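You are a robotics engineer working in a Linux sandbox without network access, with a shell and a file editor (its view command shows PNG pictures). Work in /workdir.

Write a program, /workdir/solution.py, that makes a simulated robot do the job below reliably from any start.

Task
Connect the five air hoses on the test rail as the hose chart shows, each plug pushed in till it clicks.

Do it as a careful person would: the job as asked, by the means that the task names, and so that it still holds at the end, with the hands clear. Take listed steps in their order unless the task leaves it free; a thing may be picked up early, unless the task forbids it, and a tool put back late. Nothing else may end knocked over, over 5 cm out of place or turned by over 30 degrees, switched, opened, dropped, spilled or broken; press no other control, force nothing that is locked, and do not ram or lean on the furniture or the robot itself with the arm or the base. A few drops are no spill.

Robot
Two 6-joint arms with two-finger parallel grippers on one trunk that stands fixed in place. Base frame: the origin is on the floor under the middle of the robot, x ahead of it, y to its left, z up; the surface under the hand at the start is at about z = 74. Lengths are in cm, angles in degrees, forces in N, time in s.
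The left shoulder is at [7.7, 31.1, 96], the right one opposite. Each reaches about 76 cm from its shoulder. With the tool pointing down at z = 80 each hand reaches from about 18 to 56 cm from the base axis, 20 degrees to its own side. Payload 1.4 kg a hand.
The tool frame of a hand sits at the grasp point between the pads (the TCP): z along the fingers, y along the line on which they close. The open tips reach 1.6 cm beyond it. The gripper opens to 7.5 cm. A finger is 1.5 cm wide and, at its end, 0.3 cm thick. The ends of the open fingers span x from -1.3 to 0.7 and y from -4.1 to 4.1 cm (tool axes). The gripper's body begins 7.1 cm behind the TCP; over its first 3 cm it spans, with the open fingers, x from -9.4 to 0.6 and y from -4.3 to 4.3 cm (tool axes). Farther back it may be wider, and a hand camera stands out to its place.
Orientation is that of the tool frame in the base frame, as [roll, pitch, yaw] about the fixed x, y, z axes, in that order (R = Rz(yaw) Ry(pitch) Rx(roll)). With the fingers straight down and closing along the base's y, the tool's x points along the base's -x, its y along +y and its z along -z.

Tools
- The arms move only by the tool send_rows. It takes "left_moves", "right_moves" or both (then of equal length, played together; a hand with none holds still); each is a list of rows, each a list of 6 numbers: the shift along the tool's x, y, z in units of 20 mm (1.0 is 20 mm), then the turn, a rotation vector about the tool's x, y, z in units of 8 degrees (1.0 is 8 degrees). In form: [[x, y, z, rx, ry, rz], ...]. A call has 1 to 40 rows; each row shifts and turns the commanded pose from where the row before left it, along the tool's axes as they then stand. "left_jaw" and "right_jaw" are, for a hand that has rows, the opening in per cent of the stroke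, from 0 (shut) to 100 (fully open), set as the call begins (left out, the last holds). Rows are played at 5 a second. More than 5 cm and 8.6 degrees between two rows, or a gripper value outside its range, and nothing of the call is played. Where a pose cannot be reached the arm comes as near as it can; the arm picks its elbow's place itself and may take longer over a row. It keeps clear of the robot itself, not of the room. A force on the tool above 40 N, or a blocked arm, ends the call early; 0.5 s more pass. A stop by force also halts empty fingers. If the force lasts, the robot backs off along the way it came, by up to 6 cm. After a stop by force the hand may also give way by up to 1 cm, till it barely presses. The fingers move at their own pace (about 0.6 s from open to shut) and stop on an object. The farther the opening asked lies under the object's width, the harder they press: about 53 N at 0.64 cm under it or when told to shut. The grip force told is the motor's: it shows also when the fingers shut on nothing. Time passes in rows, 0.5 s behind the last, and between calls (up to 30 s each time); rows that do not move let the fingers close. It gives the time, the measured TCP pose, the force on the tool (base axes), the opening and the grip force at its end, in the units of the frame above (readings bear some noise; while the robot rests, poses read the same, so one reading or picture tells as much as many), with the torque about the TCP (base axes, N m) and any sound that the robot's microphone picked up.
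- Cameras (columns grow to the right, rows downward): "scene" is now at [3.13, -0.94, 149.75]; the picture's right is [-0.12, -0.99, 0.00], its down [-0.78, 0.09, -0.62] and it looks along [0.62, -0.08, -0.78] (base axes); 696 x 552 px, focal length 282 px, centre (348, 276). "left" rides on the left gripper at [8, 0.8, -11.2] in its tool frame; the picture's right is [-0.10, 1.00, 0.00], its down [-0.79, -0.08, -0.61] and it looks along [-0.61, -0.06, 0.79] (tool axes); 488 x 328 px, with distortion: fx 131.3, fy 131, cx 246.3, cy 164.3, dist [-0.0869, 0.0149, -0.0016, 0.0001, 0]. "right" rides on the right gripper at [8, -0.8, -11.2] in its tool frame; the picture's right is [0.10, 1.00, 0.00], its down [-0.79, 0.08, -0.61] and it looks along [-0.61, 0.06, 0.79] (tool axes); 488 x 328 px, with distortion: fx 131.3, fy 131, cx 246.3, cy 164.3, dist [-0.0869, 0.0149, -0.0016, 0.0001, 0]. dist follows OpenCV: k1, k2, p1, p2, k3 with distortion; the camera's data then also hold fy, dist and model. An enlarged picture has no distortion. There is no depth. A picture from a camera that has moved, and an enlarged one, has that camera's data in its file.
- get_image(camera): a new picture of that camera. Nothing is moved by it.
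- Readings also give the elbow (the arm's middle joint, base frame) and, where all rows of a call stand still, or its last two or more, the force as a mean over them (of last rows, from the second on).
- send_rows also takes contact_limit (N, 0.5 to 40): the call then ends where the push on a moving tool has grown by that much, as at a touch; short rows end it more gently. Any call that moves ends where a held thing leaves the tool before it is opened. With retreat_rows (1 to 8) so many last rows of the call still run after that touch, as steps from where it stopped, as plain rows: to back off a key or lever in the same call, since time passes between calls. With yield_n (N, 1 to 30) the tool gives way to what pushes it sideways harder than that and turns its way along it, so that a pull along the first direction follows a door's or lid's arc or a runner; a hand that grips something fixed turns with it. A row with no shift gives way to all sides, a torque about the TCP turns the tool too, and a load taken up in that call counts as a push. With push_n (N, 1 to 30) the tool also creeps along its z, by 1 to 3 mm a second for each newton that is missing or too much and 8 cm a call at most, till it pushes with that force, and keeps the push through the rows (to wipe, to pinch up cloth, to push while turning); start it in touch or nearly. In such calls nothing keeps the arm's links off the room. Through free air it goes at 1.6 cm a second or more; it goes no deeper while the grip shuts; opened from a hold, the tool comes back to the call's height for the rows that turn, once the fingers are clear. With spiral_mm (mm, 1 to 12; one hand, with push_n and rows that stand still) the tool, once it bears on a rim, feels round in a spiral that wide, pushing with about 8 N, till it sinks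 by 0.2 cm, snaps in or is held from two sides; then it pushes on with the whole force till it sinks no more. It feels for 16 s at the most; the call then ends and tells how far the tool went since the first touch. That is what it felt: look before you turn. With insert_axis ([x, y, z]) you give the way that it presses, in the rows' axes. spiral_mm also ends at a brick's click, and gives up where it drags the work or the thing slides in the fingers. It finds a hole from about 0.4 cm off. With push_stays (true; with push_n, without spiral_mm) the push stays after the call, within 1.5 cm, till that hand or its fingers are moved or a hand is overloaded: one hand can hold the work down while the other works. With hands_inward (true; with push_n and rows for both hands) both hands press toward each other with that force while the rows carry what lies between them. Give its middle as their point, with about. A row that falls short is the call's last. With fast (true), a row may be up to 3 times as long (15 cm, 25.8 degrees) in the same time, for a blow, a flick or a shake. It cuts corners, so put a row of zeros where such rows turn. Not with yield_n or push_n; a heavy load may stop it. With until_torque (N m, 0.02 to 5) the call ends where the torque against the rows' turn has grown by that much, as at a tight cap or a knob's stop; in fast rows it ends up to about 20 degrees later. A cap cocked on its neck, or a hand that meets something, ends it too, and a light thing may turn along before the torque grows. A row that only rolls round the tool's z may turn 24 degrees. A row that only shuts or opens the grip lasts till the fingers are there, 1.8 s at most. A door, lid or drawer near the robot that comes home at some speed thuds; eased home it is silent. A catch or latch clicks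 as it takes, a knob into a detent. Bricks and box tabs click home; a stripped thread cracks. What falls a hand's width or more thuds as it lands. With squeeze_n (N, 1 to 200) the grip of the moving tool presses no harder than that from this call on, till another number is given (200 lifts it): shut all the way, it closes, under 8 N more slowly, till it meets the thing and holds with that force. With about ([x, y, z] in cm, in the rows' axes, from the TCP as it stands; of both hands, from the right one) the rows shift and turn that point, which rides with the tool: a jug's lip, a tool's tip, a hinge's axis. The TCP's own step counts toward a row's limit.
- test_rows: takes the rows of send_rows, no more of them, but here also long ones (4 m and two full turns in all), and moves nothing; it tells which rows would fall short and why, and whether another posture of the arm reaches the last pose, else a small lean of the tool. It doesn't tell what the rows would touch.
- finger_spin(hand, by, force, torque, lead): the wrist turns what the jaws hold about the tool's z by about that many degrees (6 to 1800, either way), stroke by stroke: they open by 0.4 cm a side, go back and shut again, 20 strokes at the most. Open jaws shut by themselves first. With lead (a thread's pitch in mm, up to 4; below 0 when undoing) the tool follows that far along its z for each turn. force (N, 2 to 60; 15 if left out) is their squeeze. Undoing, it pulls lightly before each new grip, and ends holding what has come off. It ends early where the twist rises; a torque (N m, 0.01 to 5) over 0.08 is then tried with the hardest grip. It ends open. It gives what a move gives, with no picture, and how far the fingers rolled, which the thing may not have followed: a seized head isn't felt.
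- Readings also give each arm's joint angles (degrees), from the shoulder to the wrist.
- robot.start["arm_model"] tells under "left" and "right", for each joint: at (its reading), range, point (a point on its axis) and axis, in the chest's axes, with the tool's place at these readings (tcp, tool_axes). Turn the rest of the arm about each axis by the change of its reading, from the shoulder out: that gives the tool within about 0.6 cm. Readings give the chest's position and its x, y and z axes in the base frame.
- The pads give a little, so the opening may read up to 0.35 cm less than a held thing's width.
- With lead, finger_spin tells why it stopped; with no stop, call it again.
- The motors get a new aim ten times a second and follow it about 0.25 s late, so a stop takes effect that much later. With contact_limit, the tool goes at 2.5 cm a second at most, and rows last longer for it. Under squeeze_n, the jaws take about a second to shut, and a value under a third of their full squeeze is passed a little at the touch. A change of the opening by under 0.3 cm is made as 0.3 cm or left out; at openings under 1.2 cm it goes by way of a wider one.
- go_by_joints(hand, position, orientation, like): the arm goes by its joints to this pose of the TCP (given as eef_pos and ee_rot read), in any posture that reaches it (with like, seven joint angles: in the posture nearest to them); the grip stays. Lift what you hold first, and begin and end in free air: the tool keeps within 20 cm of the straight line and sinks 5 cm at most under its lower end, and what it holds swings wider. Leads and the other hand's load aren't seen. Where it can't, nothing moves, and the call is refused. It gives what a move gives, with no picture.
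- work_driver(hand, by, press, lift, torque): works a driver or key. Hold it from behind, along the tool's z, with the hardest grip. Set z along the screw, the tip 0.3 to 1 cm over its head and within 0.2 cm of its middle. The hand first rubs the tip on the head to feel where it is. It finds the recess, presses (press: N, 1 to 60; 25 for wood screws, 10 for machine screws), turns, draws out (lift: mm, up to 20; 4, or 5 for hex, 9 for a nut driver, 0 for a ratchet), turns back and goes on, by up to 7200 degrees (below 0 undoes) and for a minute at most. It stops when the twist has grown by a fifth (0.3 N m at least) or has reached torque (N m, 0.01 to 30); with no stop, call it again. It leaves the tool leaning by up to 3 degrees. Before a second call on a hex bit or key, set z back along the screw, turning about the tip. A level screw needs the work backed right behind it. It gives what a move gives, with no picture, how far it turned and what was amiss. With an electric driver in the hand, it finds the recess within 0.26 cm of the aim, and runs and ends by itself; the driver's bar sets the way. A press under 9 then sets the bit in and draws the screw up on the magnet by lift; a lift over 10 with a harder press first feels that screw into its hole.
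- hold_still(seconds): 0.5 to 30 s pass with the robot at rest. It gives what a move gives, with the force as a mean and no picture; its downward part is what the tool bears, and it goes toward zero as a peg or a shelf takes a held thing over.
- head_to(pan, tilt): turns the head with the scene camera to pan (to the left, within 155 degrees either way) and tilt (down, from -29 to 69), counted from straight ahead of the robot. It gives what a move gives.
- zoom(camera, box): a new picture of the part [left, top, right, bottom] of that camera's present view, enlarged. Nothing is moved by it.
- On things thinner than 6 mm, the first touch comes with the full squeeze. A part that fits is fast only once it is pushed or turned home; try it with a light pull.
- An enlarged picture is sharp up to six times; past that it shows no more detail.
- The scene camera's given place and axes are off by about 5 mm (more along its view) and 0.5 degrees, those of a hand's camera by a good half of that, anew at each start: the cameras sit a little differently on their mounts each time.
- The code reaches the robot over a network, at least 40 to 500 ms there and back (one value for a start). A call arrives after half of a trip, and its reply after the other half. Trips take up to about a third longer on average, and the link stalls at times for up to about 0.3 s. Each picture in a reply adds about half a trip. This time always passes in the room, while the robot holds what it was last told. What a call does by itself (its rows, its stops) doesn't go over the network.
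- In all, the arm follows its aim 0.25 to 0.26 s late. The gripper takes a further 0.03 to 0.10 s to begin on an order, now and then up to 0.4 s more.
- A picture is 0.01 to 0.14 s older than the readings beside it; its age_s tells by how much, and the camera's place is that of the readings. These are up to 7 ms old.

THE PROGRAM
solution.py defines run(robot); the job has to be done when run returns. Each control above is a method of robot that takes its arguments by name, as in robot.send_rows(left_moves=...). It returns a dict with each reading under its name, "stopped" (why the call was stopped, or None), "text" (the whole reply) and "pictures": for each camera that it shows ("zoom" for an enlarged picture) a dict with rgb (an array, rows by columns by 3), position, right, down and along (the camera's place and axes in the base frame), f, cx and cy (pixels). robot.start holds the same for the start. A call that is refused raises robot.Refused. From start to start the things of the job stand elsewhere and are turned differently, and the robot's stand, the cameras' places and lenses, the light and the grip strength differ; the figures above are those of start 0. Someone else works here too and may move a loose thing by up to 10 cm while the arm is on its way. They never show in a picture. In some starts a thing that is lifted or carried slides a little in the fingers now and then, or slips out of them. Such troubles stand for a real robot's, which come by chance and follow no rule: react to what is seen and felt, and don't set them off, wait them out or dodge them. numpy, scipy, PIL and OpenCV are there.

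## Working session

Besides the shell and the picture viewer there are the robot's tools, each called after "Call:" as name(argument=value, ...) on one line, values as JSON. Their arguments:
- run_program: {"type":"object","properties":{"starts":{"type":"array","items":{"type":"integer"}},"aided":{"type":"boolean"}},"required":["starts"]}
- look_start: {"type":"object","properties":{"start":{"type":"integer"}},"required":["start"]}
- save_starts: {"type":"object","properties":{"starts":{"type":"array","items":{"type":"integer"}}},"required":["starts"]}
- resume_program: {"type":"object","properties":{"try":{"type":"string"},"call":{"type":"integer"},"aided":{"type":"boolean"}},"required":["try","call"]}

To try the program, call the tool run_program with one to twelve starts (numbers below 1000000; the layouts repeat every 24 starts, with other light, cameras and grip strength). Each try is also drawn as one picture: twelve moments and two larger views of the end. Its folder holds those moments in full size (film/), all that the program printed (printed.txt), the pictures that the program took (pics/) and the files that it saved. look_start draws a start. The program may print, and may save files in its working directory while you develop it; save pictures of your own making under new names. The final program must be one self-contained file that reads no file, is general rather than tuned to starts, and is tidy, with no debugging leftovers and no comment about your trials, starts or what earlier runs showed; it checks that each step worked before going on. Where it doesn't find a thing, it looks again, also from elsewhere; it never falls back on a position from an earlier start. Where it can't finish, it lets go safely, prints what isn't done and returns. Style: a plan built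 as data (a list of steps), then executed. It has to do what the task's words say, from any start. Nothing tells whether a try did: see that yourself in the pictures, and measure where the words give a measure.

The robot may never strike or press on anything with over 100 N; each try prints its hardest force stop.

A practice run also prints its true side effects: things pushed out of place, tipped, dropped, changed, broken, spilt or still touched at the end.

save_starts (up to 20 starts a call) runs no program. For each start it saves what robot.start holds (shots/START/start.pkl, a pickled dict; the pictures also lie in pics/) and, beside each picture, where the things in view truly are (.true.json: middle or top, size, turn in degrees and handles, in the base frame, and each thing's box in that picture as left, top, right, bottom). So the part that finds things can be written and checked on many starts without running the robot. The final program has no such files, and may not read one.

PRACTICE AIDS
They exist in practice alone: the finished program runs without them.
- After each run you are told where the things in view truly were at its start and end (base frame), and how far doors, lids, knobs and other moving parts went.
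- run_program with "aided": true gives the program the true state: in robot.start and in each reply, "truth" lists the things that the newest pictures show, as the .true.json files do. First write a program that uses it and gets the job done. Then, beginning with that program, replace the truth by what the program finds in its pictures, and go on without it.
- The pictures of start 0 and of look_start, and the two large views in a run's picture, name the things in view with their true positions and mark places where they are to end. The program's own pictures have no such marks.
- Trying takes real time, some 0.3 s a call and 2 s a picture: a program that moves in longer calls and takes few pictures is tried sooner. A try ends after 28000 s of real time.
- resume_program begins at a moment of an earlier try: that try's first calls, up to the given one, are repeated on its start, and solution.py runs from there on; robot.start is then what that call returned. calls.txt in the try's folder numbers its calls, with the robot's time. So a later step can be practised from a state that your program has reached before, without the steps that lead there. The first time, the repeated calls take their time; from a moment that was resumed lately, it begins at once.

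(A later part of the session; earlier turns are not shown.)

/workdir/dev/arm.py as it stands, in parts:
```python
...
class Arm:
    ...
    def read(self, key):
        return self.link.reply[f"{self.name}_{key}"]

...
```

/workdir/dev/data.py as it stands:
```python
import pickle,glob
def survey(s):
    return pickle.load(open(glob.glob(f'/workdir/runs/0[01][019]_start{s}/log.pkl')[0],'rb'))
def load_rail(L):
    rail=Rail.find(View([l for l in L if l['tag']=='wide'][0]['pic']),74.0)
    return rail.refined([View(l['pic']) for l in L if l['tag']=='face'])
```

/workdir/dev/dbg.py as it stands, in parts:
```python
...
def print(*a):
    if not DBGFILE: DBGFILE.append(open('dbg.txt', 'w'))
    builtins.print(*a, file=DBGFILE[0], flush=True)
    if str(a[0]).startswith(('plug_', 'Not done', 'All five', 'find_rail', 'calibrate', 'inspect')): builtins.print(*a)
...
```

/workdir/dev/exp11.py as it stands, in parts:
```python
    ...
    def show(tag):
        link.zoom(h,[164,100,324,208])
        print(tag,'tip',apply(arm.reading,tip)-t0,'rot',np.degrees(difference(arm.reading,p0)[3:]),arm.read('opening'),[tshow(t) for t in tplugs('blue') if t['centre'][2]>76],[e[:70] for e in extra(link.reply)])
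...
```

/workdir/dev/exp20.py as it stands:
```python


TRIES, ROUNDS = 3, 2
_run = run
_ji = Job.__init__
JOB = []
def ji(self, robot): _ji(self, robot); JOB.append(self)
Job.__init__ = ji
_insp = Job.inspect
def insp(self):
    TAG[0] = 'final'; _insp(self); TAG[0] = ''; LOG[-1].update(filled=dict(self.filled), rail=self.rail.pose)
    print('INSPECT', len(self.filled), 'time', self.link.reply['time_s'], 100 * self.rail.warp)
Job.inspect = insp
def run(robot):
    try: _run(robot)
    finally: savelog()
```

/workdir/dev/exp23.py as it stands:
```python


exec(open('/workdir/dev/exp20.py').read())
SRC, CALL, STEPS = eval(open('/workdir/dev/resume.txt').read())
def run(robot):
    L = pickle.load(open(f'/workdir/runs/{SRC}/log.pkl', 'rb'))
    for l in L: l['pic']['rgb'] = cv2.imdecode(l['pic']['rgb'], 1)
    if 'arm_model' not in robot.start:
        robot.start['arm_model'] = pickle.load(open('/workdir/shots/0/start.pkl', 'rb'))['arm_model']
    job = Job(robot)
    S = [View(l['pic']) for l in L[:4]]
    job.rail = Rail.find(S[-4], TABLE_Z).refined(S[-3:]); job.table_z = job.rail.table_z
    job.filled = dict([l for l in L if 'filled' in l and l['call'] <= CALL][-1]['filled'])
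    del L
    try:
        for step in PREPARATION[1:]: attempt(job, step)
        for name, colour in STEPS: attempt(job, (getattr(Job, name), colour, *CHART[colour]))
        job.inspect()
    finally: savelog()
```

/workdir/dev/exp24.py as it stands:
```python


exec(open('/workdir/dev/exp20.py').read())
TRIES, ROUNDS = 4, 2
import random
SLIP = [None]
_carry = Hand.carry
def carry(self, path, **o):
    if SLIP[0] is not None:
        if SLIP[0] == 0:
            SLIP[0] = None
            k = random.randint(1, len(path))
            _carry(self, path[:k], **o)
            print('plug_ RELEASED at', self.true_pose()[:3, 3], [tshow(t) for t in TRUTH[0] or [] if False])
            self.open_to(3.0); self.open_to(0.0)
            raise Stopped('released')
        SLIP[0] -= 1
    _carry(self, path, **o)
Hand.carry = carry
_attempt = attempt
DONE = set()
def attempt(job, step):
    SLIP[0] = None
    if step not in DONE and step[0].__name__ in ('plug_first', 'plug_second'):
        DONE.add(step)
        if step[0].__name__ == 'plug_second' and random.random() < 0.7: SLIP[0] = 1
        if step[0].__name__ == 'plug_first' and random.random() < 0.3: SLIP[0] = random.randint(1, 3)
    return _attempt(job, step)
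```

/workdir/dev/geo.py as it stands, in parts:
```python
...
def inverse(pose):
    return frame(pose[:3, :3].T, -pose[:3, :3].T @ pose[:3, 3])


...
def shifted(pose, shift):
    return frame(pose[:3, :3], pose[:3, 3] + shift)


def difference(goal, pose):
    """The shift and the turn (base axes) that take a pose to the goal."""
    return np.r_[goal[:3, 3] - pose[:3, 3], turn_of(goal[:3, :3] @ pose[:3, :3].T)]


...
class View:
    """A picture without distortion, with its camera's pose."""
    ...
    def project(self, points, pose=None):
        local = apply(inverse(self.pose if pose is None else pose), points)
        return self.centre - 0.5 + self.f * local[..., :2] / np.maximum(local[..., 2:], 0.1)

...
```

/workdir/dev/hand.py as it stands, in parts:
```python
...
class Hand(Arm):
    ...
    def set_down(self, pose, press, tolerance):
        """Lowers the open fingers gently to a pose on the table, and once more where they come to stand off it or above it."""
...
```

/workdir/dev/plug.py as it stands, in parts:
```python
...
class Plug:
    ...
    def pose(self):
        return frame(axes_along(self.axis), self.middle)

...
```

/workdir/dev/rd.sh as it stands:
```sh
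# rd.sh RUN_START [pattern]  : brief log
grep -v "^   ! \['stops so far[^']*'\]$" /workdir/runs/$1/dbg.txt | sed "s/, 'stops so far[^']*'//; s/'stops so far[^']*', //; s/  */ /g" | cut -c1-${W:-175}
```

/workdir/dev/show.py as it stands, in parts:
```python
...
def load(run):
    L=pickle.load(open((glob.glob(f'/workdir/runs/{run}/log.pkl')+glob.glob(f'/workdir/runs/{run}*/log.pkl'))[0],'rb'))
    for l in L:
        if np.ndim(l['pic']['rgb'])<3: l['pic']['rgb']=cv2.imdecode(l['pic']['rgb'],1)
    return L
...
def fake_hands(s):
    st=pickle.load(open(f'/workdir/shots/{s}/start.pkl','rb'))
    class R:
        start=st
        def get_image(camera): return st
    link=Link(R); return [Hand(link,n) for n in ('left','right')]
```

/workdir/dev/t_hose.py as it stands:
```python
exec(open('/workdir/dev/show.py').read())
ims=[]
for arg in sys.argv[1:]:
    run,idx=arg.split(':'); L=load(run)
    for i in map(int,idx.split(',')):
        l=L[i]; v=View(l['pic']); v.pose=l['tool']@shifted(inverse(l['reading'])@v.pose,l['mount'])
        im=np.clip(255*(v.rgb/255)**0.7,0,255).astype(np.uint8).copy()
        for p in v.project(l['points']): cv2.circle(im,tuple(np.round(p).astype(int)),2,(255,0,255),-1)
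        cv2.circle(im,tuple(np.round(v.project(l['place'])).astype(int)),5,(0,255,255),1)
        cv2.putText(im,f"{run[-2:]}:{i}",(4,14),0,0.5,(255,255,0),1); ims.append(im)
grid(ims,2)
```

Call:
run_program(starts=[73,74,75,79,81,82,87,88,91,94], aided=true)

```text
start 73: the program ran to its end; ended at 889 s after 430 calls; force stops 0; side effects: none; picture: runs/042_start73/film.png
truly, at the start (base frame, cm): red air hose middle [68.0, -25.5, 74.5]; red plug middle [60.2, -20.1, 74.8], turned 32.0 degrees; red plug middle [66.7, -16.1, 74.8], turned 32.0 degrees; yellow air hose middle [63.6, 34.6, 74.5]; yellow plug middle [67.9, 26.2, 74.8], turned -176.0 degrees; yellow plug middle [60.3, 25.8, 74.8], turned -176.0 degrees; green air hose middle [47.7, 37.9, 74.5]; green plug middle [55.1, 32.0, 74.8], turned -152.0 degrees; green plug middle [48.3, 28.4, 74.8], turned -152.0 degrees; white air hose middle [70.9, -36.8, 74.5]; white plug middle [69.3, -27.5, 74.9], turned -14.0 degrees; white plug middle [76.7, -29.3, 74.8], turned -14.0 degrees; blue air hose middle [32.8, -1.1, 74.5]; blue plug middle [40.7, 3.9, 74.8], turned -82.0 degrees; blue plug middle [41.8, -3.6, 74.8], turned -82.0 degrees
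truly, at the end (base frame, cm): red air hose middle [39.7, 16.3, 77.3]; red plug middle [48.0, 21.3, 78.5], turned -90.0 degrees; red plug middle [48.1, 11.3, 78.5], turned -90.0 degrees; yellow air hose middle [39.7, 12.3, 77.9]; yellow plug middle [48.1, 17.1, 78.5], turned -90.0 degrees; yellow plug middle [48.1, 7.1, 78.5], turned -90.0 degrees; green air hose middle [40.0, -4.3, 77.7]; green plug middle [48.1, 2.9, 78.5], turned -90.0 degrees; green plug middle [48.1, -11.3, 78.5], turned -91.0 degrees; white air hose middle [40.0, -8.5, 77.5]; white plug middle [48.1, -1.3, 78.5], turned -89.0 degrees; white plug middle [48.1, -15.5, 78.5], turned -91.0 degrees; blue air hose middle [40.4, -13.4, 77.5]; blue plug middle [48.1, -5.5, 78.5], turned -89.0 degrees; blue plug middle [48.1, -21.3, 78.5], turned -91.0 degrees
All five hoses are connected.

start 74: the program ran to its end; ended at 907 s after 451 calls; force stops 0; side effects: none; picture: runs/042_start74/film.png
truly, at the start (base frame, cm): red air hose middle [50.0, -29.7, 74.5]; red plug middle [45.2, -21.6, 74.8], turned 7.0 degrees; red plug middle [52.7, -20.7, 74.8], turned 7.0 degrees; yellow air hose middle [66.5, 48.8, 74.5]; yellow plug middle [66.8, 39.4, 74.8], turned 158.0 degrees; yellow plug middle [59.8, 42.2, 74.8], turned 158.0 degrees; green air hose middle [33.3, 40.1, 74.5]; green plug middle [41.1, 34.9, 74.8], turned -148.0 degrees; green plug middle [34.7, 30.8, 74.8], turned -148.0 degrees; white air hose middle [64.7, -22.9, 74.5]; white plug middle [70.2, -15.2, 74.8], turned -12.0 degrees; blue air hose middle [31.6, 5.4, 74.5]; blue plug middle [39.1, 11.2, 74.8], turned -77.0 degrees; blue plug middle [40.8, 3.8, 74.8], turned -77.0 degrees
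truly, at the end (base frame, cm): red air hose middle [39.7, 26.4, 77.6]; red plug middle [48.2, 31.3, 78.5], turned -90.0 degrees; red plug middle [48.2, 21.3, 78.5], turned -90.0 degrees; yellow air hose middle [39.7, 22.2, 77.8]; yellow plug middle [48.2, 27.1, 78.5], turned -90.0 degrees; yellow plug middle [48.2, 17.1, 78.5], turned -90.0 degrees; green air hose middle [40.0, 5.7, 77.8]; green plug middle [48.2, 12.9, 78.5], turned -90.0 degrees; green plug middle [48.1, -1.3, 78.5], turned -91.0 degrees; white air hose middle [40.0, 1.4, 77.6]; white plug middle [48.1, 8.6, 78.5], turned -89.0 degrees; white plug middle [48.1, -5.5, 78.5], turned -91.0 degrees; blue air hose middle [40.3, -3.4, 77.5]; blue plug middle [48.1, 4.4, 78.5], turned -89.0 degrees; blue plug middle [48.1, -11.3, 78.5], turned -91.0 degrees
All five hoses are connected.

start 75: the program ran to its end; ended at 906 s after 431 calls; force stops 0; side effects: none; picture: runs/042_start75/film.png
truly, at the start (base frame, cm): red air hose middle [43.9, -29.7, 74.5]; red plug middle [37.7, -22.7, 74.8], turned 17.0 degrees; red plug middle [45.0, -20.4, 74.8], turned 17.0 degrees; yellow air hose middle [75.6, 38.0, 74.5]; yellow plug middle [77.2, 28.7, 74.8], turned 166.0 degrees; yellow plug middle [69.8, 30.5, 74.8], turned 166.0 degrees; green air hose middle [52.4, 38.9, 74.5]; green plug middle [52.3, 29.5, 74.8], turned 155.0 degrees; green plug middle [45.3, 32.7, 74.8], turned 156.0 degrees; white air hose middle [55.8, -37.7, 74.5]; white plug middle [49.6, -30.6, 74.8], turned 17.0 degrees; blue air hose middle [34.0, 0.9, 74.5]; blue plug middle [43.4, 1.2, 74.8], turned -112.0 degrees; blue plug middle [40.6, -5.8, 74.8], turned -112.0 degrees
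truly, at the end (base frame, cm): red air hose middle [39.7, 16.4, 77.6]; red plug middle [48.2, 21.3, 78.5], turned -90.0 degrees; red plug middle [48.2, 11.3, 78.5], turned -90.0 degrees; yellow air hose middle [39.7, 12.2, 77.8]; yellow plug middle [48.2, 17.1, 78.5], turned -90.0 degrees; yellow plug middle [48.2, 7.1, 78.5], turned -90.0 degrees; green air hose middle [40.0, -4.4, 78.0]; green plug middle [48.1, 2.9, 78.5], turned -90.0 degrees; green plug middle [48.1, -11.3, 78.5], turned -91.0 degrees; white air hose middle [40.0, -8.5, 77.8]; white plug middle [48.1, -1.3, 78.5], turned -89.0 degrees; white plug middle [48.1, -15.5, 78.5], turned -91.0 degrees; blue air hose middle [40.3, -13.4, 77.6]; blue plug middle [48.1, -5.5, 78.5], turned -89.0 degrees; blue plug middle [48.1, -21.3, 78.5], turned -91.0 degrees
All five hoses are connected.

start 79: the program ran to its end; ended at 838 s after 412 calls; force stops 0; side effects: none; picture: runs/042_start79/film.png
truly, at the start (base frame, cm): red air hose middle [44.2, -42.0, 74.5]; red plug middle [39.0, -34.1, 74.8], turned 10.0 degrees; red plug middle [46.5, -32.8, 74.8], turned 10.0 degrees; yellow air hose middle [67.1, 29.8, 74.5]; yellow plug middle [73.4, 22.8, 74.8], turned -162.0 degrees; green air hose middle [40.0, 40.6, 74.5]; green plug middle [43.8, 32.0, 74.8], turned 180.0 degrees; green plug middle [36.2, 32.0, 74.8], turned 180.0 degrees; white air hose middle [70.9, -39.4, 74.5]; white plug middle [64.3, -32.8, 74.8], turned 21.0 degrees; white plug middle [71.3, -30.0, 74.8], turned 21.0 degrees; blue air hose middle [34.6, -0.5, 74.5]; blue plug middle [44.1, -0.8, 74.8], turned -117.0 degrees; blue plug middle [40.7, -7.6, 74.8], turned -116.0 degrees
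truly, at the end (base frame, cm): red air hose middle [39.7, 16.4, 77.6]; red plug middle [48.2, 21.3, 78.5], turned -90.0 degrees; red plug middle [48.2, 11.3, 78.5], turned -90.0 degrees; yellow air hose middle [39.7, 12.1, 77.8]; yellow plug middle [48.2, 17.1, 78.5], turned -90.0 degrees; yellow plug middle [48.2, 7.1, 78.5], turned -90.0 degrees; green air hose middle [40.0, -4.3, 77.8]; green plug middle [48.1, 2.9, 78.5], turned -90.0 degrees; green plug middle [48.1, -11.3, 78.5], turned -90.0 degrees; white air hose middle [40.0, -8.6, 77.6]; white plug middle [48.1, -1.4, 78.5], turned -89.0 degrees; white plug middle [48.1, -15.5, 78.5], turned -91.0 degrees; blue air hose middle [40.3, -13.4, 77.4]; blue plug middle [48.1, -5.5, 78.5], turned -89.0 degrees; blue plug middle [48.1, -21.3, 78.5], turned -91.0 degrees
All five hoses are connected.

start 81: the program ran to its end; ended at 993 s after 470 calls; force stops 2, the hardest at 40 N; side effects: none; picture: runs/042_start81/film.png
truly, at the start (base frame, cm): red air hose middle [45.3, -46.7, 74.5]; red plug middle [42.6, -37.7, 74.8], turned -8.0 degrees; red plug middle [50.2, -38.7, 74.8], turned -7.0 degrees; yellow plug middle [61.8, 27.3, 74.8], turned 161.0 degrees; green air hose middle [55.2, 33.4, 74.5]; green plug middle [52.8, 24.3, 74.8], turned 142.0 degrees; green plug middle [46.9, 29.0, 74.8], turned 142.0 degrees; white air hose middle [70.6, -40.1, 74.5]; white plug middle [71.4, -30.7, 74.8], turned -28.0 degrees; white plug middle [78.1, -34.3, 74.8], turned -28.0 degrees; blue air hose middle [32.9, -6.8, 74.5]; blue plug middle [40.2, -0.8, 74.8], turned -75.0 degrees; blue plug middle [42.2, -8.2, 74.8], turned -75.0 degrees
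truly, at the end (base frame, cm): red air hose middle [39.7, 11.3, 77.4]; red plug middle [48.1, 16.3, 78.5], turned -90.0 degrees; red plug middle [48.2, 6.3, 78.5], turned -90.0 degrees; yellow air hose middle [39.6, 7.2, 78.1]; yellow plug middle [48.1, 12.1, 78.5], turned -90.0 degrees; yellow plug middle [48.1, 2.1, 78.5], turned -90.0 degrees; green air hose middle [40.0, -9.3, 77.8]; green plug middle [48.1, -2.1, 78.5], turned -89.0 degrees; green plug middle [48.1, -16.3, 78.5], turned -91.0 degrees; white air hose middle [40.0, -13.6, 77.7]; white plug middle [48.1, -6.4, 78.5], turned -89.0 degrees; white plug middle [48.1, -20.5, 78.5], turned -91.0 degrees; blue air hose middle [40.3, -18.4, 77.6]; blue plug middle [48.1, -10.5, 78.5], turned -90.0 degrees; blue plug middle [48.1, -26.3, 78.5], turned -92.0 degrees
plug_first white OUT D: the fingers did not close on it
All five hoses are connected.

start 82: the program ran to its end; ended at 972 s after 441 calls; force stops 0; side effects: none; picture: runs/042_start82/film.png
truly, at the start (base frame, cm): red air hose middle [53.4, -42.4, 74.5]; red plug middle [47.4, -35.1, 74.8], turned 15.0 degrees; red plug middle [54.8, -33.1, 74.8], turned 15.0 degrees; yellow air hose middle [66.5, 41.8, 74.5]; yellow plug middle [70.6, 33.4, 74.8], turned -178.0 degrees; yellow plug middle [63.0, 33.1, 74.8], turned -177.0 degrees; green air hose middle [44.3, 35.3, 74.5]; green plug middle [52.1, 29.9, 74.8], turned -148.0 degrees; green plug middle [45.6, 25.9, 74.8], turned -148.0 degrees; white air hose middle [69.4, -39.6, 74.5]; white plug middle [64.7, -31.4, 74.8], turned 7.0 degrees; white plug middle [72.2, -30.6, 74.8], turned 7.0 degrees; blue air hose middle [30.7, 4.9, 74.5]; blue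 plug middle [40.1, 5.7, 74.8], turned -110.0 degrees; blue plug middle [37.5, -1.5, 74.8], turned -110.0 degrees
truly, at the end (base frame, cm): red air hose middle [40.2, 16.2, 76.5]; red plug middle [48.2, 21.3, 78.5], turned -90.0 degrees; red plug middle [48.2, 11.3, 78.5], turned -90.0 degrees; yellow air hose middle [39.7, 12.2, 77.5]; yellow plug middle [48.2, 17.1, 78.5], turned -90.0 degrees; yellow plug middle [48.2, 7.1, 78.5], turned -90.0 degrees; green air hose middle [40.0, -4.3, 78.0]; green plug middle [48.1, 2.9, 78.5], turned -90.0 degrees; green plug middle [48.1, -11.3, 78.5], turned -91.0 degrees; white air hose middle [40.0, -8.6, 77.8]; white plug middle [48.1, -1.4, 78.5], turned -89.0 degrees; white plug middle [48.1, -15.5, 78.5], turned -91.0 degrees; blue air hose middle [40.3, -13.4, 77.4]; blue plug middle [48.1, -5.6, 78.5], turned -89.0 degrees; blue plug middle [48.1, -21.3, 78.5], turned -91.0 degrees
All five hoses are connected.

start 87: the program ran to its end; ended at 928 s after 434 calls; force stops 0; side effects: none; picture: runs/042_start87/film.png
truly, at the start (base frame, cm): red air hose middle [42.8, -32.3, 74.5]; red plug middle [37.8, -24.4, 74.8], turned 9.0 degrees; red plug middle [45.3, -23.2, 74.8], turned 9.0 degrees; yellow air hose middle [72.2, 22.4, 74.5]; yellow plug middle [72.7, 13.0, 74.8], turned 159.0 degrees; yellow plug middle [65.6, 15.7, 74.8], turned 159.0 degrees; green air hose middle [42.9, 28.7, 74.5]; green plug middle [45.5, 19.7, 74.8], turned 173.0 degrees; green plug middle [38.0, 20.7, 74.8], turned 173.0 degrees; white air hose middle [53.1, -48.5, 74.5]; white plug middle [51.8, -39.2, 74.8], turned -15.0 degrees; white plug middle [59.1, -41.2, 74.8], turned -15.0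 degrees; blue air hose middle [37.7, -9.4, 74.5]; blue plug middle [45.6, -4.3, 74.8], turned -82.0 degrees; blue plug middle [46.7, -11.9, 74.8], turned -82.0 degrees
truly, at the end (base frame, cm): red air hose middle [39.7, 11.3, 77.7]; red plug middle [48.2, 16.3, 78.5], turned -90.0 degrees; red plug middle [48.1, 6.3, 78.5], turned -90.0 degrees; yellow air hose middle [39.7, 7.1, 77.8]; yellow plug middle [48.2, 12.1, 78.5], turned -90.0 degrees; yellow plug middle [48.2, 2.1, 78.5], turned -90.0 degrees; green air hose middle [40.0, -9.3, 77.8]; green plug middle [48.1, -2.2, 78.5], turned -89.0 degrees; green plug middle [48.1, -16.3, 78.5], turned -91.0 degrees; white air hose middle [40.0, -13.5, 77.7]; white plug middle [48.1, -6.3, 78.5], turned -90.0 degrees; white plug middle [48.1, -20.5, 78.5], turned -91.0 degrees; blue air hose middle [40.3, -18.4, 77.6]; blue plug middle [48.1, -10.6, 78.5], turned -89.0 degrees; blue plug middle [48.1, -26.3, 78.5], turned -91.0 degrees
All five hoses are connected.

start 88: the program ran to its end; ended at 927 s after 431 calls; force stops 0; side effects: none; picture: runs/042_start88/film.png
truly, at the start (base frame, cm): red air hose middle [48.1, -33.1, 74.5]; red plug middle [41.6, -26.3, 74.8], turned 19.0 degrees; red plug middle [48.8, -23.7, 74.8], turned 20.0 degrees; yellow air hose middle [69.7, 51.5, 74.5]; yellow plug middle [69.3, 42.1, 74.8], turned 153.0 degrees; yellow plug middle [62.4, 45.5, 74.8], turned 154.0 degrees; green air hose middle [43.2, 49.0, 74.5]; green plug middle [47.9, 40.8, 74.8], turned -174.0 degrees; green plug middle [40.3, 40.0, 74.8], turned -173.0 degrees; white air hose middle [63.9, -30.3, 74.5]; white plug middle [63.4, -20.9, 74.8], turned -21.0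 degrees; white plug middle [70.5, -23.6, 74.8], turned -21.0 degrees; blue air hose middle [34.8, 11.5, 74.5]; blue plug middle [44.1, 12.8, 74.8], turned -107.0 degrees; blue plug middle [41.9, 5.5, 74.8], turned -107.0 degrees
truly, at the end (base frame, cm): red air hose middle [39.7, 26.3, 77.6]; red plug middle [48.2, 31.3, 78.5], turned -90.0 degrees; red plug middle [48.2, 21.3, 78.5], turned -90.0 degrees; yellow air hose middle [39.7, 22.2, 77.8]; yellow plug middle [48.2, 27.1, 78.5], turned -90.0 degrees; yellow plug middle [48.2, 17.1, 78.5], turned -90.0 degrees; green air hose middle [40.0, 5.7, 77.9]; green plug middle [48.1, 12.9, 78.5], turned -90.0 degrees; green plug middle [48.1, -1.3, 78.5], turned -91.0 degrees; white air hose middle [40.0, 1.5, 77.7]; white plug middle [48.1, 8.6, 78.5], turned -89.0 degrees; white plug middle [48.1, -5.5, 78.5], turned -91.0 degrees; blue air hose middle [40.3, -3.4, 77.6]; blue plug middle [48.1, 4.4, 78.5], turned -89.0 degrees; blue plug middle [48.1, -11.3, 78.5], turned -92.0 degrees
All five hoses are connected.

start 91: the program ran to its end; ended at 1008 s after 492 calls; force stops 0; side effects: none; picture: runs/042_start91/film.png
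truly, at the start (base frame, cm): red air hose middle [41.4, -38.3, 74.5]; red plug middle [33.9, -32.7, 74.8], turned 29.0 degrees; red plug middle [40.5, -28.9, 74.8], turned 29.0 degrees; yellow air hose middle [65.0, 34.3, 74.5]; yellow plug middle [72.5, 28.7, 74.8], turned -150.0 degrees; yellow plug middle [65.9, 24.9, 74.8], turned -150.0 degrees; green air hose middle [46.9, 39.0, 74.5]; green plug middle [52.8, 31.7, 74.8], turned -165.0 degrees; green plug middle [45.5, 29.7, 74.8], turned -164.0 degrees; white air hose middle [69.3, -43.6, 74.5]; white plug middle [62.0, -37.7, 74.8], turned 27.0 degrees; blue air hose middle [35.7, -10.4, 74.5]; blue plug middle [45.1, -11.0, 74.8], turned -118.0 degrees; blue plug middle [41.6, -17.7, 74.8], turned -117.0 degrees
truly, at the end (base frame, cm): red air hose middle [39.7, 11.4, 77.5]; red plug middle [48.2, 16.3, 78.5], turned -90.0 degrees; red plug middle [48.1, 6.3, 78.5], turned -90.0 degrees; yellow air hose middle [39.7, 7.2, 77.7]; yellow plug middle [48.1, 12.1, 78.5], turned -91.0 degrees; yellow plug middle [48.1, 2.1, 78.5], turned -89.0 degrees; green air hose middle [39.9, -9.2, 77.9]; green plug middle [48.1, -2.2, 78.5], turned -89.0 degrees; green plug middle [48.1, -16.3, 78.5], turned -92.0 degrees; white air hose middle [40.0, -13.6, 77.8]; white plug middle [48.1, -6.4, 78.5], turned -89.0 degrees; white plug middle [48.1, -20.5, 78.5], turned -91.0 degrees; blue air hose middle [40.3, -18.4, 77.6]; blue plug middle [48.1, -10.5, 78.5], turned -89.0 degrees; blue plug middle [48.1, -26.3, 78.5], turned -91.0 degrees
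plug_second yellow DOWN B: the plug sits badly in the fingers
All five hoses are connected.

start 94: the program ran to its end; ended at 1038 s after 460 calls; force stops 1, the hardest at 40 N; side effects: none; picture: runs/042_start94/film.png
truly, at the start (base frame, cm): red air hose middle [42.1, -24.5, 74.5]; red plug middle [39.7, -15.4, 74.8], turned -10.0 degrees; red plug middle [47.2, -16.7, 74.8], turned -9.0 degrees; yellow air hose middle [64.8, 45.9, 74.5]; yellow plug middle [68.2, 37.1, 74.8], turned 177.0 degrees; yellow plug middle [60.7, 37.4, 74.8], turned 178.0 degrees; green air hose middle [59.9, 33.7, 74.8]; green plug middle [64.8, 25.1, 74.8], turned 159.0 degrees; white air hose middle [63.6, -27.9, 74.5]; white plug middle [55.9, -22.6, 74.8], turned 32.0 degrees; blue air hose middle [31.1, 8.6, 74.5]; blue plug middle [40.4, 9.9, 74.8], turned -107.0 degrees; blue plug middle [38.3, 2.6, 74.8], turned -106.0 degrees
truly, at the end (base frame, cm): red air hose middle [39.7, 21.3, 77.7]; red plug middle [48.2, 26.3, 78.5], turned -90.0 degrees; red plug middle [48.2, 16.3, 78.5], turned -90.0 degrees; yellow air hose middle [39.7, 17.2, 78.0]; yellow plug middle [48.2, 22.1, 78.5], turned -90.0 degrees; yellow plug middle [48.2, 12.1, 78.5], turned -90.0 degrees; green air hose middle [41.0, -1.4, 78.3]; green plug middle [48.1, 7.9, 78.5], turned -90.0 degrees; green plug middle [48.1, -6.3, 78.5], turned -91.0 degrees; white air hose middle [40.0, -3.6, 77.8]; white plug middle [48.1, 3.7, 78.5], turned -89.0 degrees; white plug middle [48.1, -10.5, 78.5], turned -91.0 degrees; blue air hose middle [40.3, -8.4, 77.7]; blue plug middle [48.1, -0.5, 78.5], turned -89.0 degrees; blue plug middle [48.1, -16.3, 78.5], turned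 -91.0 degrees
plug_first red UP A: the left arm stopped: stopped in row 3 (left hand): the force on the tool passed its limit at 40 N (the readings are from after the stop); the commanded pose is now the measured one
All five hoses are connected.
```

```bash
cd /workdir
W=190 bash dev/rd.sh 042_start81 | grep -B4 -A4 "stopped" | sed 's/(the readings.*//' | head -30; echo; W=190 bash dev/rd.sh 042_start94 | grep -B7 -A4 "   ! \['stopped\| ! \['stopped" | sed 's/(the readings.*//' | head -16; echo;  W=190 bash dev/rd.sh 042_start91 | grep -B12 -A3 "sits badly"
```

```text
c93 TRANSFER right hose at [ 69.6 -45.3 75.5] hd -6 tilt 40 open 3.6 cost 2.5 -> at [ 35.5 -10.5 75.5] hd 6 tilt 40 open 3.6 cost 2.1 trail [ 8.6 15.81] | ['[71.4, -30.7, 74.8] 62 90', '[78.
 [36] hose score 0.67 shift [ 1.2 -0.8 0.8]
 closed 0.0 miss [-0.07 -0.1 0.71] [-4.9, 2.0, 1.4]
plug_first white OUT D: the fingers did not close on it
 ! ['stopped in row 1 (right hand): the force on the tool passed its limit at 40 N 
 ! ['right hand out of reach, approached as far as the arm can: row 1 (row 1: the arm is stretched; short by 1.1 cm and 0.0 degrees)', 'stopped in row 2 (right hand): the force on the tool p
c108 [38] FOUND white ['[ 79.7 -34.59 74.77] 68 90 s-1 free', '[ 72.8 -30.89 74.77] 60 90 s1 free'] 19 spots t=191
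c108 TRANSFER right hose at [ 70.2 -45.2 75.4] hd 1 tilt 44 open 3.6 cost 3.0 -> at [ 37. -10.5 75.4] hd 13 tilt 44 open 3.6 cost 1.9 trail [ 7.82 16.21] | ['[71.4, -30.7, 74.8] 61 90', '[78
 [39] hose score 0.93 shift [-1.2 -0.2 -0.4]
 closed 0.46 miss [ 0.05 -0.09 0.18] [-3.6, 1.8, 2.2]

 c158 tip [0.27 1.66 1.4 ] hd 0.4 p -0.1 | [45.2, 3.4, 79.9] 1 89
 c161 tip [ 0. 0.79 -0.02] hd -0.1 p -0.1 | [46.2, 3.7, 78.5] 0 89
 c165 tip [-0.04 -0.55 0.01] hd -0.4 p 0.1 | [47.5, 3.7, 78.5] 0 89
 ! ['heard: snap']
c173 [62] FOUND red ['[ 46.99 -17.16 74.95] 82 90 s-1 free', '[ 39.49 -15.78 74.95] 82 90 s1 free'] 21 spots t=368
c173 TRANSFER left hose at [ 38.3 -27.1 75.6] hd -57 tilt 44 open 3.6 cost 3.0 -> at [37. 36. 75.6] hd -57 tilt 44 open 3.6 cost 2.4 trail [ 6.29 15.52] | ['[39.7, -15.4, 74.8] 80 90', '[47.
 [63] hose score 0.69 shift [ 0. -1.2 0. ]
 ! ['stopped in row 3 (left hand): the force on the tool passed its limit at 40 N 
plug_first red UP A: the left arm stopped: stopped in row 3 (left hand): the force on the tool passed its limit at 40 N 
c184 [65] FOUND red ['[ 46.99 -17.16 74.95] 82 90 s-1 free', '[ 39.49 -15.78 74.95] 82 90 s1 free'] 22 spots t=400
c184 TRANSFER left hose at [ 38.3 -27. 75.6] hd -57 tilt 47 open 3.6 cost 3.4 -> at [37. 36. 75.6] hd -57 tilt 47 open 3.6 cost 2.4 trail [ 6.35 15.45] | ['[39.7, -15.4, 74.8] 80 90', '[47.2
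 [66] hose score 0.71 shift [ 0. -0.6 0.2]

 c401 tip [ 0.01 -0.37 0.02] hd -0.1 p 0.1 | [47.3, 12.1, 78.5] 0 90
 ! ['heard: snap']
c409 [137] FOUND yellow ['[42.74 -1.05 74.55] -30 90 s-1 free'] 21 spots t=853
c409 TAKE yellow left plug at [41.3 -0.2 75.3] hd -30 tilt 40 open 3.6 cost 0.0 | ['[48.2, 12.1, 78.5] 0 90', '[42.8, -1.0, 74.8] -29 90'] [-0. -0. -0.]
 [138] lying yellow q0.91 d[ 0.18 -0.01 -0.18] [42.89 -1.13 74.4 ] -29 92 | [42.8, -1.0, 74.8] -29 90
 [139] lying yellow q0.91 d[-0.12 -0.02 0.05] [42.78 -1.09 74.43] -29 91 | [42.8, -1.0, 74.8] -29 90
 closed 1.45 miss [-1.06 0.95 -1.26] [-1.03 0.92 -0.97] [-0.97 0.83 -0.76] [ 1.19 -1.12 -0.01] [-3.6, 2.8, 9.2]
 [140] held q0.86 sc0.76 r51/51 d[1.16 0.06 0.09] s-1.10 a0.99 t40 [43.39 -1.31 77.5 ] -29 88 | [43.2, -1.2, 77.7] -30 87
 [141] held q0.86 sc0.76 r51/51 d[-0.01 -0.05 -0.06] s-1.11 a0.99 t40 [44.87 2.07 79.49] 0 89 | [44.7, 2.2, 79.8] -1 88
 c431 tip [-0.13 2. 1.22] hd 0.2 p -1.2 | [44.7, 2.2, 79.8] -1 88
 [143] held q0.82 sc0.72 r51/51 d[-0.01 -0. 0.02] s-1.09 a0.97 t40 [44.28 2.11 81.19] -0 90 | [44.0, 2.2, 81.6] -1 89
 c434 tip [-0.08 2.63 2.99] hd -0.0 p -0.4 | [44.0, 2.2, 81.6] -1 89
plug_second yellow DOWN B: the plug sits badly in the fingers
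c441 [146] FOUND yellow ['[44.35 -5.35 74.55] -45 90 s-1 free'] 22 spots t=909
c441 TRANSFER left hose at [35.1 4.6 75.3] hd -73 tilt 30 open 4.2 cost 1.3 -> at [33.3 11.1 75.3] hd -87 tilt 30 open 4.2 cost 1.3 trail [ 12.35 -13.1 ] | ['[48.2, 12.1, 78.5] 0 90', '[43.1
 closed 0.32 miss [0.08 0.26 0.14] [-1.0, 1.7, 6.2]
```

```bash
cd /workdir/dev; python t_hose.py 042_start81:36,39 042_start94:63,66; sed -n 174,182p ../runs/042_start94/calls.txt | cut -c1-200; python - <<'EOF'
exec(open('show.py').read())
L=load('042_start94')
for i in (63,66):
    r=L[i]['r']; print(r['left_joint angles'],r['left_elbow'],r['left_eef_pos'],r['left_contact_force'])
L=load('042_start81')
for i in (36,39):
    r=L[i]['r']; print(r['right_joint angles'],r['right_eef_pos'],r['right_contact_force'])
EOF
```

```text
174 380.8 s send_rows
175 383.1 s send_rows
176 383.3 s zoom
177 385.7 s send_rows
178 387.1 s send_rows
179 388.6 s send_rows
180 391.4 s send_rows
181 397.7 s send_rows
182 399.5 s send_rows
[62.9, 70.4, 0.0, 31.9, 30.2, 97.1, 4.1] [18.3, 6.09, 104.9] [38.03, -28.63, 86.09] [2.9, -6.2, 2.1]
[63.2, 60.4, 0.0, 54.5, 15.8, 97.5, 3.9] [17.2, 7.71, 109.1] [36.97, -27.18, 85.27] [-4.3, 8.8, 0.9]
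[-14.9, 64.5, 0.0, 48.8, 26.0, 83.6, -4.2] [67.28, -44.73, 82.18] [17.0, -5.7, -3.3]
[-15.9, 64.1, 0.0, 51.7, 19.3, 77.6, -9.7] [68.49, -44.83, 82.38] [11.3, -3.1, -3.5]
```

View /workdir/pics/a.png

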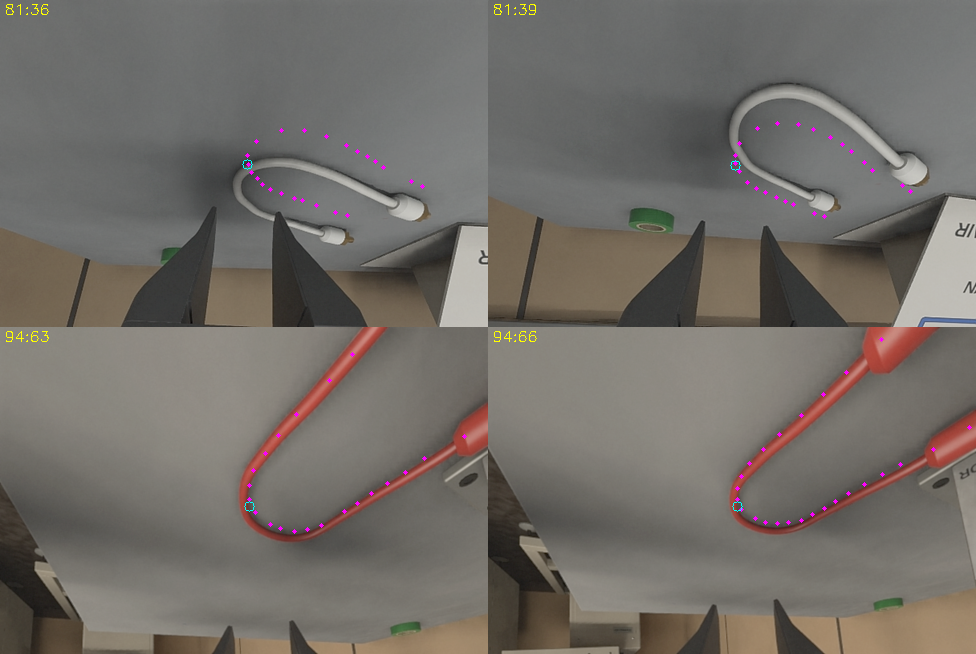

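```bash
cd /workdir/dev; python - <<'EOF'
exec(open('show.py').read())
L=load('042_start81')
for i in (35,36,38,39):
    l=L[i]; print(i,[(t['name'],t.get('centre')) for t in l['truth'] if 'white' in t['name'] or 'plug' not in t['name'] and 'hose' not in t['name']][:6])
    if l['cam']!='scene':
        v=View(l['pic']); print(v.pose[:3,3],v.pose[:3,2],l['pic'].get('age_s'),l['tool'][:3,3],l['reading'][:3,3],l['r']['right_ee_rot'],l['place'])
EOF
sed -n 92,110p ../runs/042_start81/calls.txt | tr '\n' ';'; ls ../runs/042_start94/film | head -14
```

```text
35 [('white air hose', [70.6, -40.1, 74.5]), ('white plug', [71.4, -30.7, 74.8]), ('white plug', [78.1, -34.3, 74.8])]
36 [('white air hose', [70.6, -40.1, 74.5]), ('white plug', [71.4, -30.7, 74.8]), ('white plug', [78.1, -34.3, 74.8]), ('insulating tape', [89.5, -55.0, 74.9])]
[ 54.11 -43.84  85.85] [ 0.98 -0.06 -0.18] 0.085 [ 68.42 -45.12  79.91] [ 67.28 -44.73  82.18] [177.3, 41.1, 170.7] [ 69.6  -45.26  75.46]
38 [('white air hose', [70.6, -40.0, 74.5]), ('white plug', [71.4, -30.7, 74.8]), ('white plug', [78.2, -34.2, 74.8])]
39 [('white air hose', [70.6, -40.0, 74.5]), ('white plug', [71.4, -30.7, 74.8]), ('white plug', [78.2, -34.2, 74.8]), ('insulating tape', [89.5, -55.0, 74.9])]
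[ 55.01 -45.44  85.02] [ 0.99  0.06 -0.09] 0.089 [ 69.77 -45.22  79.95] [ 68.49 -44.83  82.38] [177.5, 46.2, 177.9] [ 70.25 -45.22  75.42]
92 167.8 s zoom;93 168.0 s zoom;94 172.6 s send_rows;95 174.8 s send_rows;96 174.9 s zoom;97 176.7 s send_rows;98 178.1 s send_rows;99 180.1 s send_rows;100 181.7 s send_rows;101 183.5 s send_rows;102 185.2 s send_rows;103 188.2 s send_rows;104 188.9 s send_rows;105 189.8 s send_rows;106 191.4 s go_by_joints;107 191.5 s zoom;108 191.7 s zoom;109 196.2 s send_rows;110 198.7 s send_rows;00_0s.png
01_35s.png
02_78s.png
03_121s.png
04_175s.png
05_256s.png
06_318s.png
07_460s.png
08_637s.png
09_793s.png
10_934s.png
11_1038s.png
```

```bash
cd /workdir/dev; python - <<'EOF'
exec(open('show.py').read())
L=load('042_start81'); ims=[]
for i in (36,39):
    l=L[i]; v=View(l['pic']); raw=v.pose.copy(); v.pose=l['tool']@shifted(inverse(l['reading'])@v.pose,l['mount'])
    print(i,'tool diff',difference(l['tool'],l['reading'])*[1,1,1,57,57,57], v.f, v.centre, v.pose[:3,3])
    im=np.clip(255*(v.rgb/255)**0.7,0,255).astype(np.uint8).copy()
    for t in l['truth']:
        c=t.get('centre') or t.get('top')
        print(t['name'],c,v.project(c),v.project(c,raw),{k:t[k] for k in t if 'box' in k})
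EOF
```

```text
36 tool diff [ 1.14 -0.39 -2.27 -0.84  5.7   0.98] 232.5 [244.6 237.3] [ 55.71 -44.54  84.68]
red air hose [45.3, -46.7, 74.5] [ -4471.97 -29453.21] [ -6773.08 -29599.66] {}
red plug [42.6, -37.7, 74.8] [ 16156.08 -29777.15] [ 13731.21 -29681.78] {}
red plug [50.2, -38.7, 74.8] [ 14466.83 -24892.07] [ 12415.68 -26463.02] {}
yellow air hose [68.2, 34.2, 74.5] [1919.39  166.49] [1896.83   88.47] {}
yellow plug [69.0, 24.8, 74.8] [1584.29  176.21] [1548.1   109.06] {}
yellow plug [61.8, 27.3, 74.8] [3513.61    6.26] [3449.58 -125.36] {}
green air hose [55.2, 33.4, 74.5] [182240.76 -16095.99] [180384.69 -21866.17] {}
green plug [52.8, 24.3, 74.8] [160888.6  -17778.77] [158932.78 -22606.78] {}
green plug [46.9, 29.0, 74.8] [171305.79 -21234.03] [169057.84 -24934.89] {}
white air hose [70.6, -40.1, 74.5] [319.22 162.44] [308.67 133.14] {}
white plug [71.4, -30.7, 74.8] [445.66 175.11] [428.54 141.92] {}
white plug [78.1, -34.3, 74.8] [356.79 209.41] [348.47 178.62] {}
blue air hose [40.3, -18.4, 77.7] [ 60424.94 -23157.96] [ 58007.14 -23204.19] {}
blue plug [48.1, -10.5, 78.5] [ 79315.72 -15593.86] [ 77312.73 -17684.77] {}
blue plug [48.1, -26.3, 78.5] [ 42648.25 -16951.33] [ 40653.37 -18372.  ] {}
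insulating tape [89.5, -55.0, 74.9] [186.99 235.11] [189.42 209.24] {}
39 tool diff [ 1.28 -0.39 -2.43 -0.85  5.5   0.78] 231.8 [244.7 251.4] [ 56.69 -46.11  83.71]
red air hose [45.3, -46.7, 74.5] [  2144.01 -25673.53] [  -175.99 -26204.77] {}
red plug [42.6, -37.7, 74.8] [ 23391.33 -24800.79] [ 20998.35 -25076.92] {}
red plug [50.2, -38.7, 74.8] [ 19624.97 -21672.23] [ 17548.86 -23576.63] {}
yellow air hose [68.2, 34.2, 74.5] [1224.18  230.39] [1212.61  184.65] {}
yellow plug [69.0, 24.8, 74.8] [1105.45  228.37] [1088.05  184.33] {}
yellow plug [61.8, 27.3, 74.8] [1659.34  192.65] [1632.97  135.51] {}
green air hose [55.2, 33.4, 74.5] [3321.08   91.32] [3327.44   -7.84] {}
green plug [52.8, 24.3, 74.8] [5820.19 -133.09] [5698.5  -293.24] {}
green plug [46.9, 29.0, 74.8] [176448.89 -12896.14] [174501.45 -16686.73] {}
white air hose [70.6, -40.0, 74.5] [323.27 162.35] [311.25 129.94] {}
white plug [71.4, -30.7, 74.8] [440.48 183.64] [424.   149.29] {}
white plug [78.2, -34.2, 74.8] [347.49 212.09] [339.43 180.49] {}
blue air hose [40.3, -18.4, 77.7] [ 68022.02 -16295.12] [ 65660.27 -16715.02] {}
blue plug [48.1, -10.5, 78.5] [84657.2  -9921.36] [ 82670.31 -12330.06] {}
blue plug [48.1, -26.3, 78.5] [ 48205.1  -12301.85] [ 46155.68 -14101.44] {}
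insulating tape [89.5, -55.0, 74.9] [166.44 229.2 ] [168.41 201.59] {}
```

```bash
cd /workdir/dev; cat > t_elbow.py <<'EOF'
exec(open('/workdir/dev/show.py').read())
import os
rows=[]
for run in sorted(os.listdir('/workdir/runs')):
    if run[:3] not in sys.argv[1:] or not os.path.exists(f'/workdir/runs/{run}/log.pkl'): continue
    L=pickle.load(open(f'/workdir/runs/{run}/log.pkl','rb'))
    for i,l in enumerate(L):
        if l['tag'].startswith('hose') or l['tag'].startswith('lying') and l['reach']>1:
            r,h=l['r'],l['cam']; e=r[h+'_joint angles'][3]
            if e<62: rows.append((e,run[1:3]+':'+run[-2:],l['tag'][0],np.round(np.linalg.norm(r[h+'_contact_force'])),np.round(l.get('shift',0),1) if l.get('shift') is not None else ''))
for r in sorted(rows,key=lambda r:r[0]): print(*r)
H=fake_hands(0)[0]; print(np.linalg.norm(np.diff(H.pivots,axis=0),axis=1), np.degrees(H.limits))
EOF
python t_elbow.py 035 036 040 042
```

```text
17.8 42:73 h 3.0 [0.4 0.2 0. ]
23.3 40:70 h 12.0 [-0.6 -0.2  0.2]
24.0 42:75 h 6.0 [ 0.8  0.4 -0.2]
24.5 42:82 h 6.0 [-0.2  0.   0. ]
24.9 35:55 h 3.0 [0. 0. 0.]
25.9 40:68 h 9.0 [ 0.  -0.4  0. ]
28.6 42:88 h 4.0 [ 0.   0.  -0.2]
31.9 42:94 h 7.0 [ 0.  -1.2  0. ]
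33.1 35:52 h 4.0 [-0.8  0.  -0.8]
33.3 36:67 h 7.0 [ 0.2 -0.2  0. ]
33.4 42:73 h 10.0 [1.6 0.  1. ]
34.6 42:79 h 4.0 [ 0.6 -0.2  0.2]
35.1 36:64 h 12.0 [ 0.   0.2 -0.2]
35.3 36:68 h 13.0 [ 0.  -0.4  0. ]
35.8 42:91 h 2.0 [0.  0.2 0. ]
36.2 36:61 h 6.0 [1.2 0.6 0.6]
37.3 36:48 h 16.0 [ 0.2  0.4 -0.2]
37.5 42:87 h 13.0 [-0.2  0.6  0. ]
40.3 36:65 h 7.0 [-0.6 -0.2  0.2]
41.3 42:81 h 17.0 [ 0.6 -0.2  0. ]
45.0 36:61 h 15.0 [-0.4 -0.2  0.2]
47.7 40:53 l 4.0 
47.8 36:64 l 3.0 
48.8 42:81 h 18.0 [ 1.2 -0.8  0.8]
49.2 35:54 h 9.0 [-0.4 -0.2  0. ]
49.9 42:74 h 5.0 [ 0.2  0.4 -0.2]
50.8 35:60 h 4.0 [-0.4 -0.2  0. ]
50.8 36:69 h 8.0 [-0.2  0.4 -0.2]
50.9 42:74 l 9.0 
51.0 35:48 h 2.0 [-0.2  0.2 -0.4]
51.7 42:81 h 12.0 [-1.2 -0.2 -0.4]
51.9 36:71 h 12.0 [0.  0.2 0. ]
52.4 42:87 h 3.0 [0.2 0.4 0. ]
52.6 36:62 h 6.0 [0.2 0.4 0. ]
53.2 36:66 h 7.0 [-0.2  0.  -0.2]
53.7 35:53 h 6.0 [1.6 1.  1.6]
53.7 40:62 h 8.0 [0.2 0.2 0. ]
54.1 42:82 h 14.0 [ 0.2  0.2 -0.2]
54.3 40:70 h 6.0 [-0.2 -0.4  0. ]
54.5 42:94 h 10.0 [ 0.  -0.6  0.2]
54.8 36:62 h 10.0 [ 0.2 -0.2  0. ]
56.8 36:65 h 12.0 [-0.2  0.   0. ]
57.8 40:62 h 3.0 [ 0.2 -0.2  0. ]
58.0 42:88 l 6.0 
59.8 36:68 h 12.0 [ 0.  -0.4  0. ]
[ 4.55 26.4  25.22  8.39  5.29] [[-144.  -84.   24.  -84.   12. -114.]
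 [ 169.  114.  153.   84.  168.  114.]]
```

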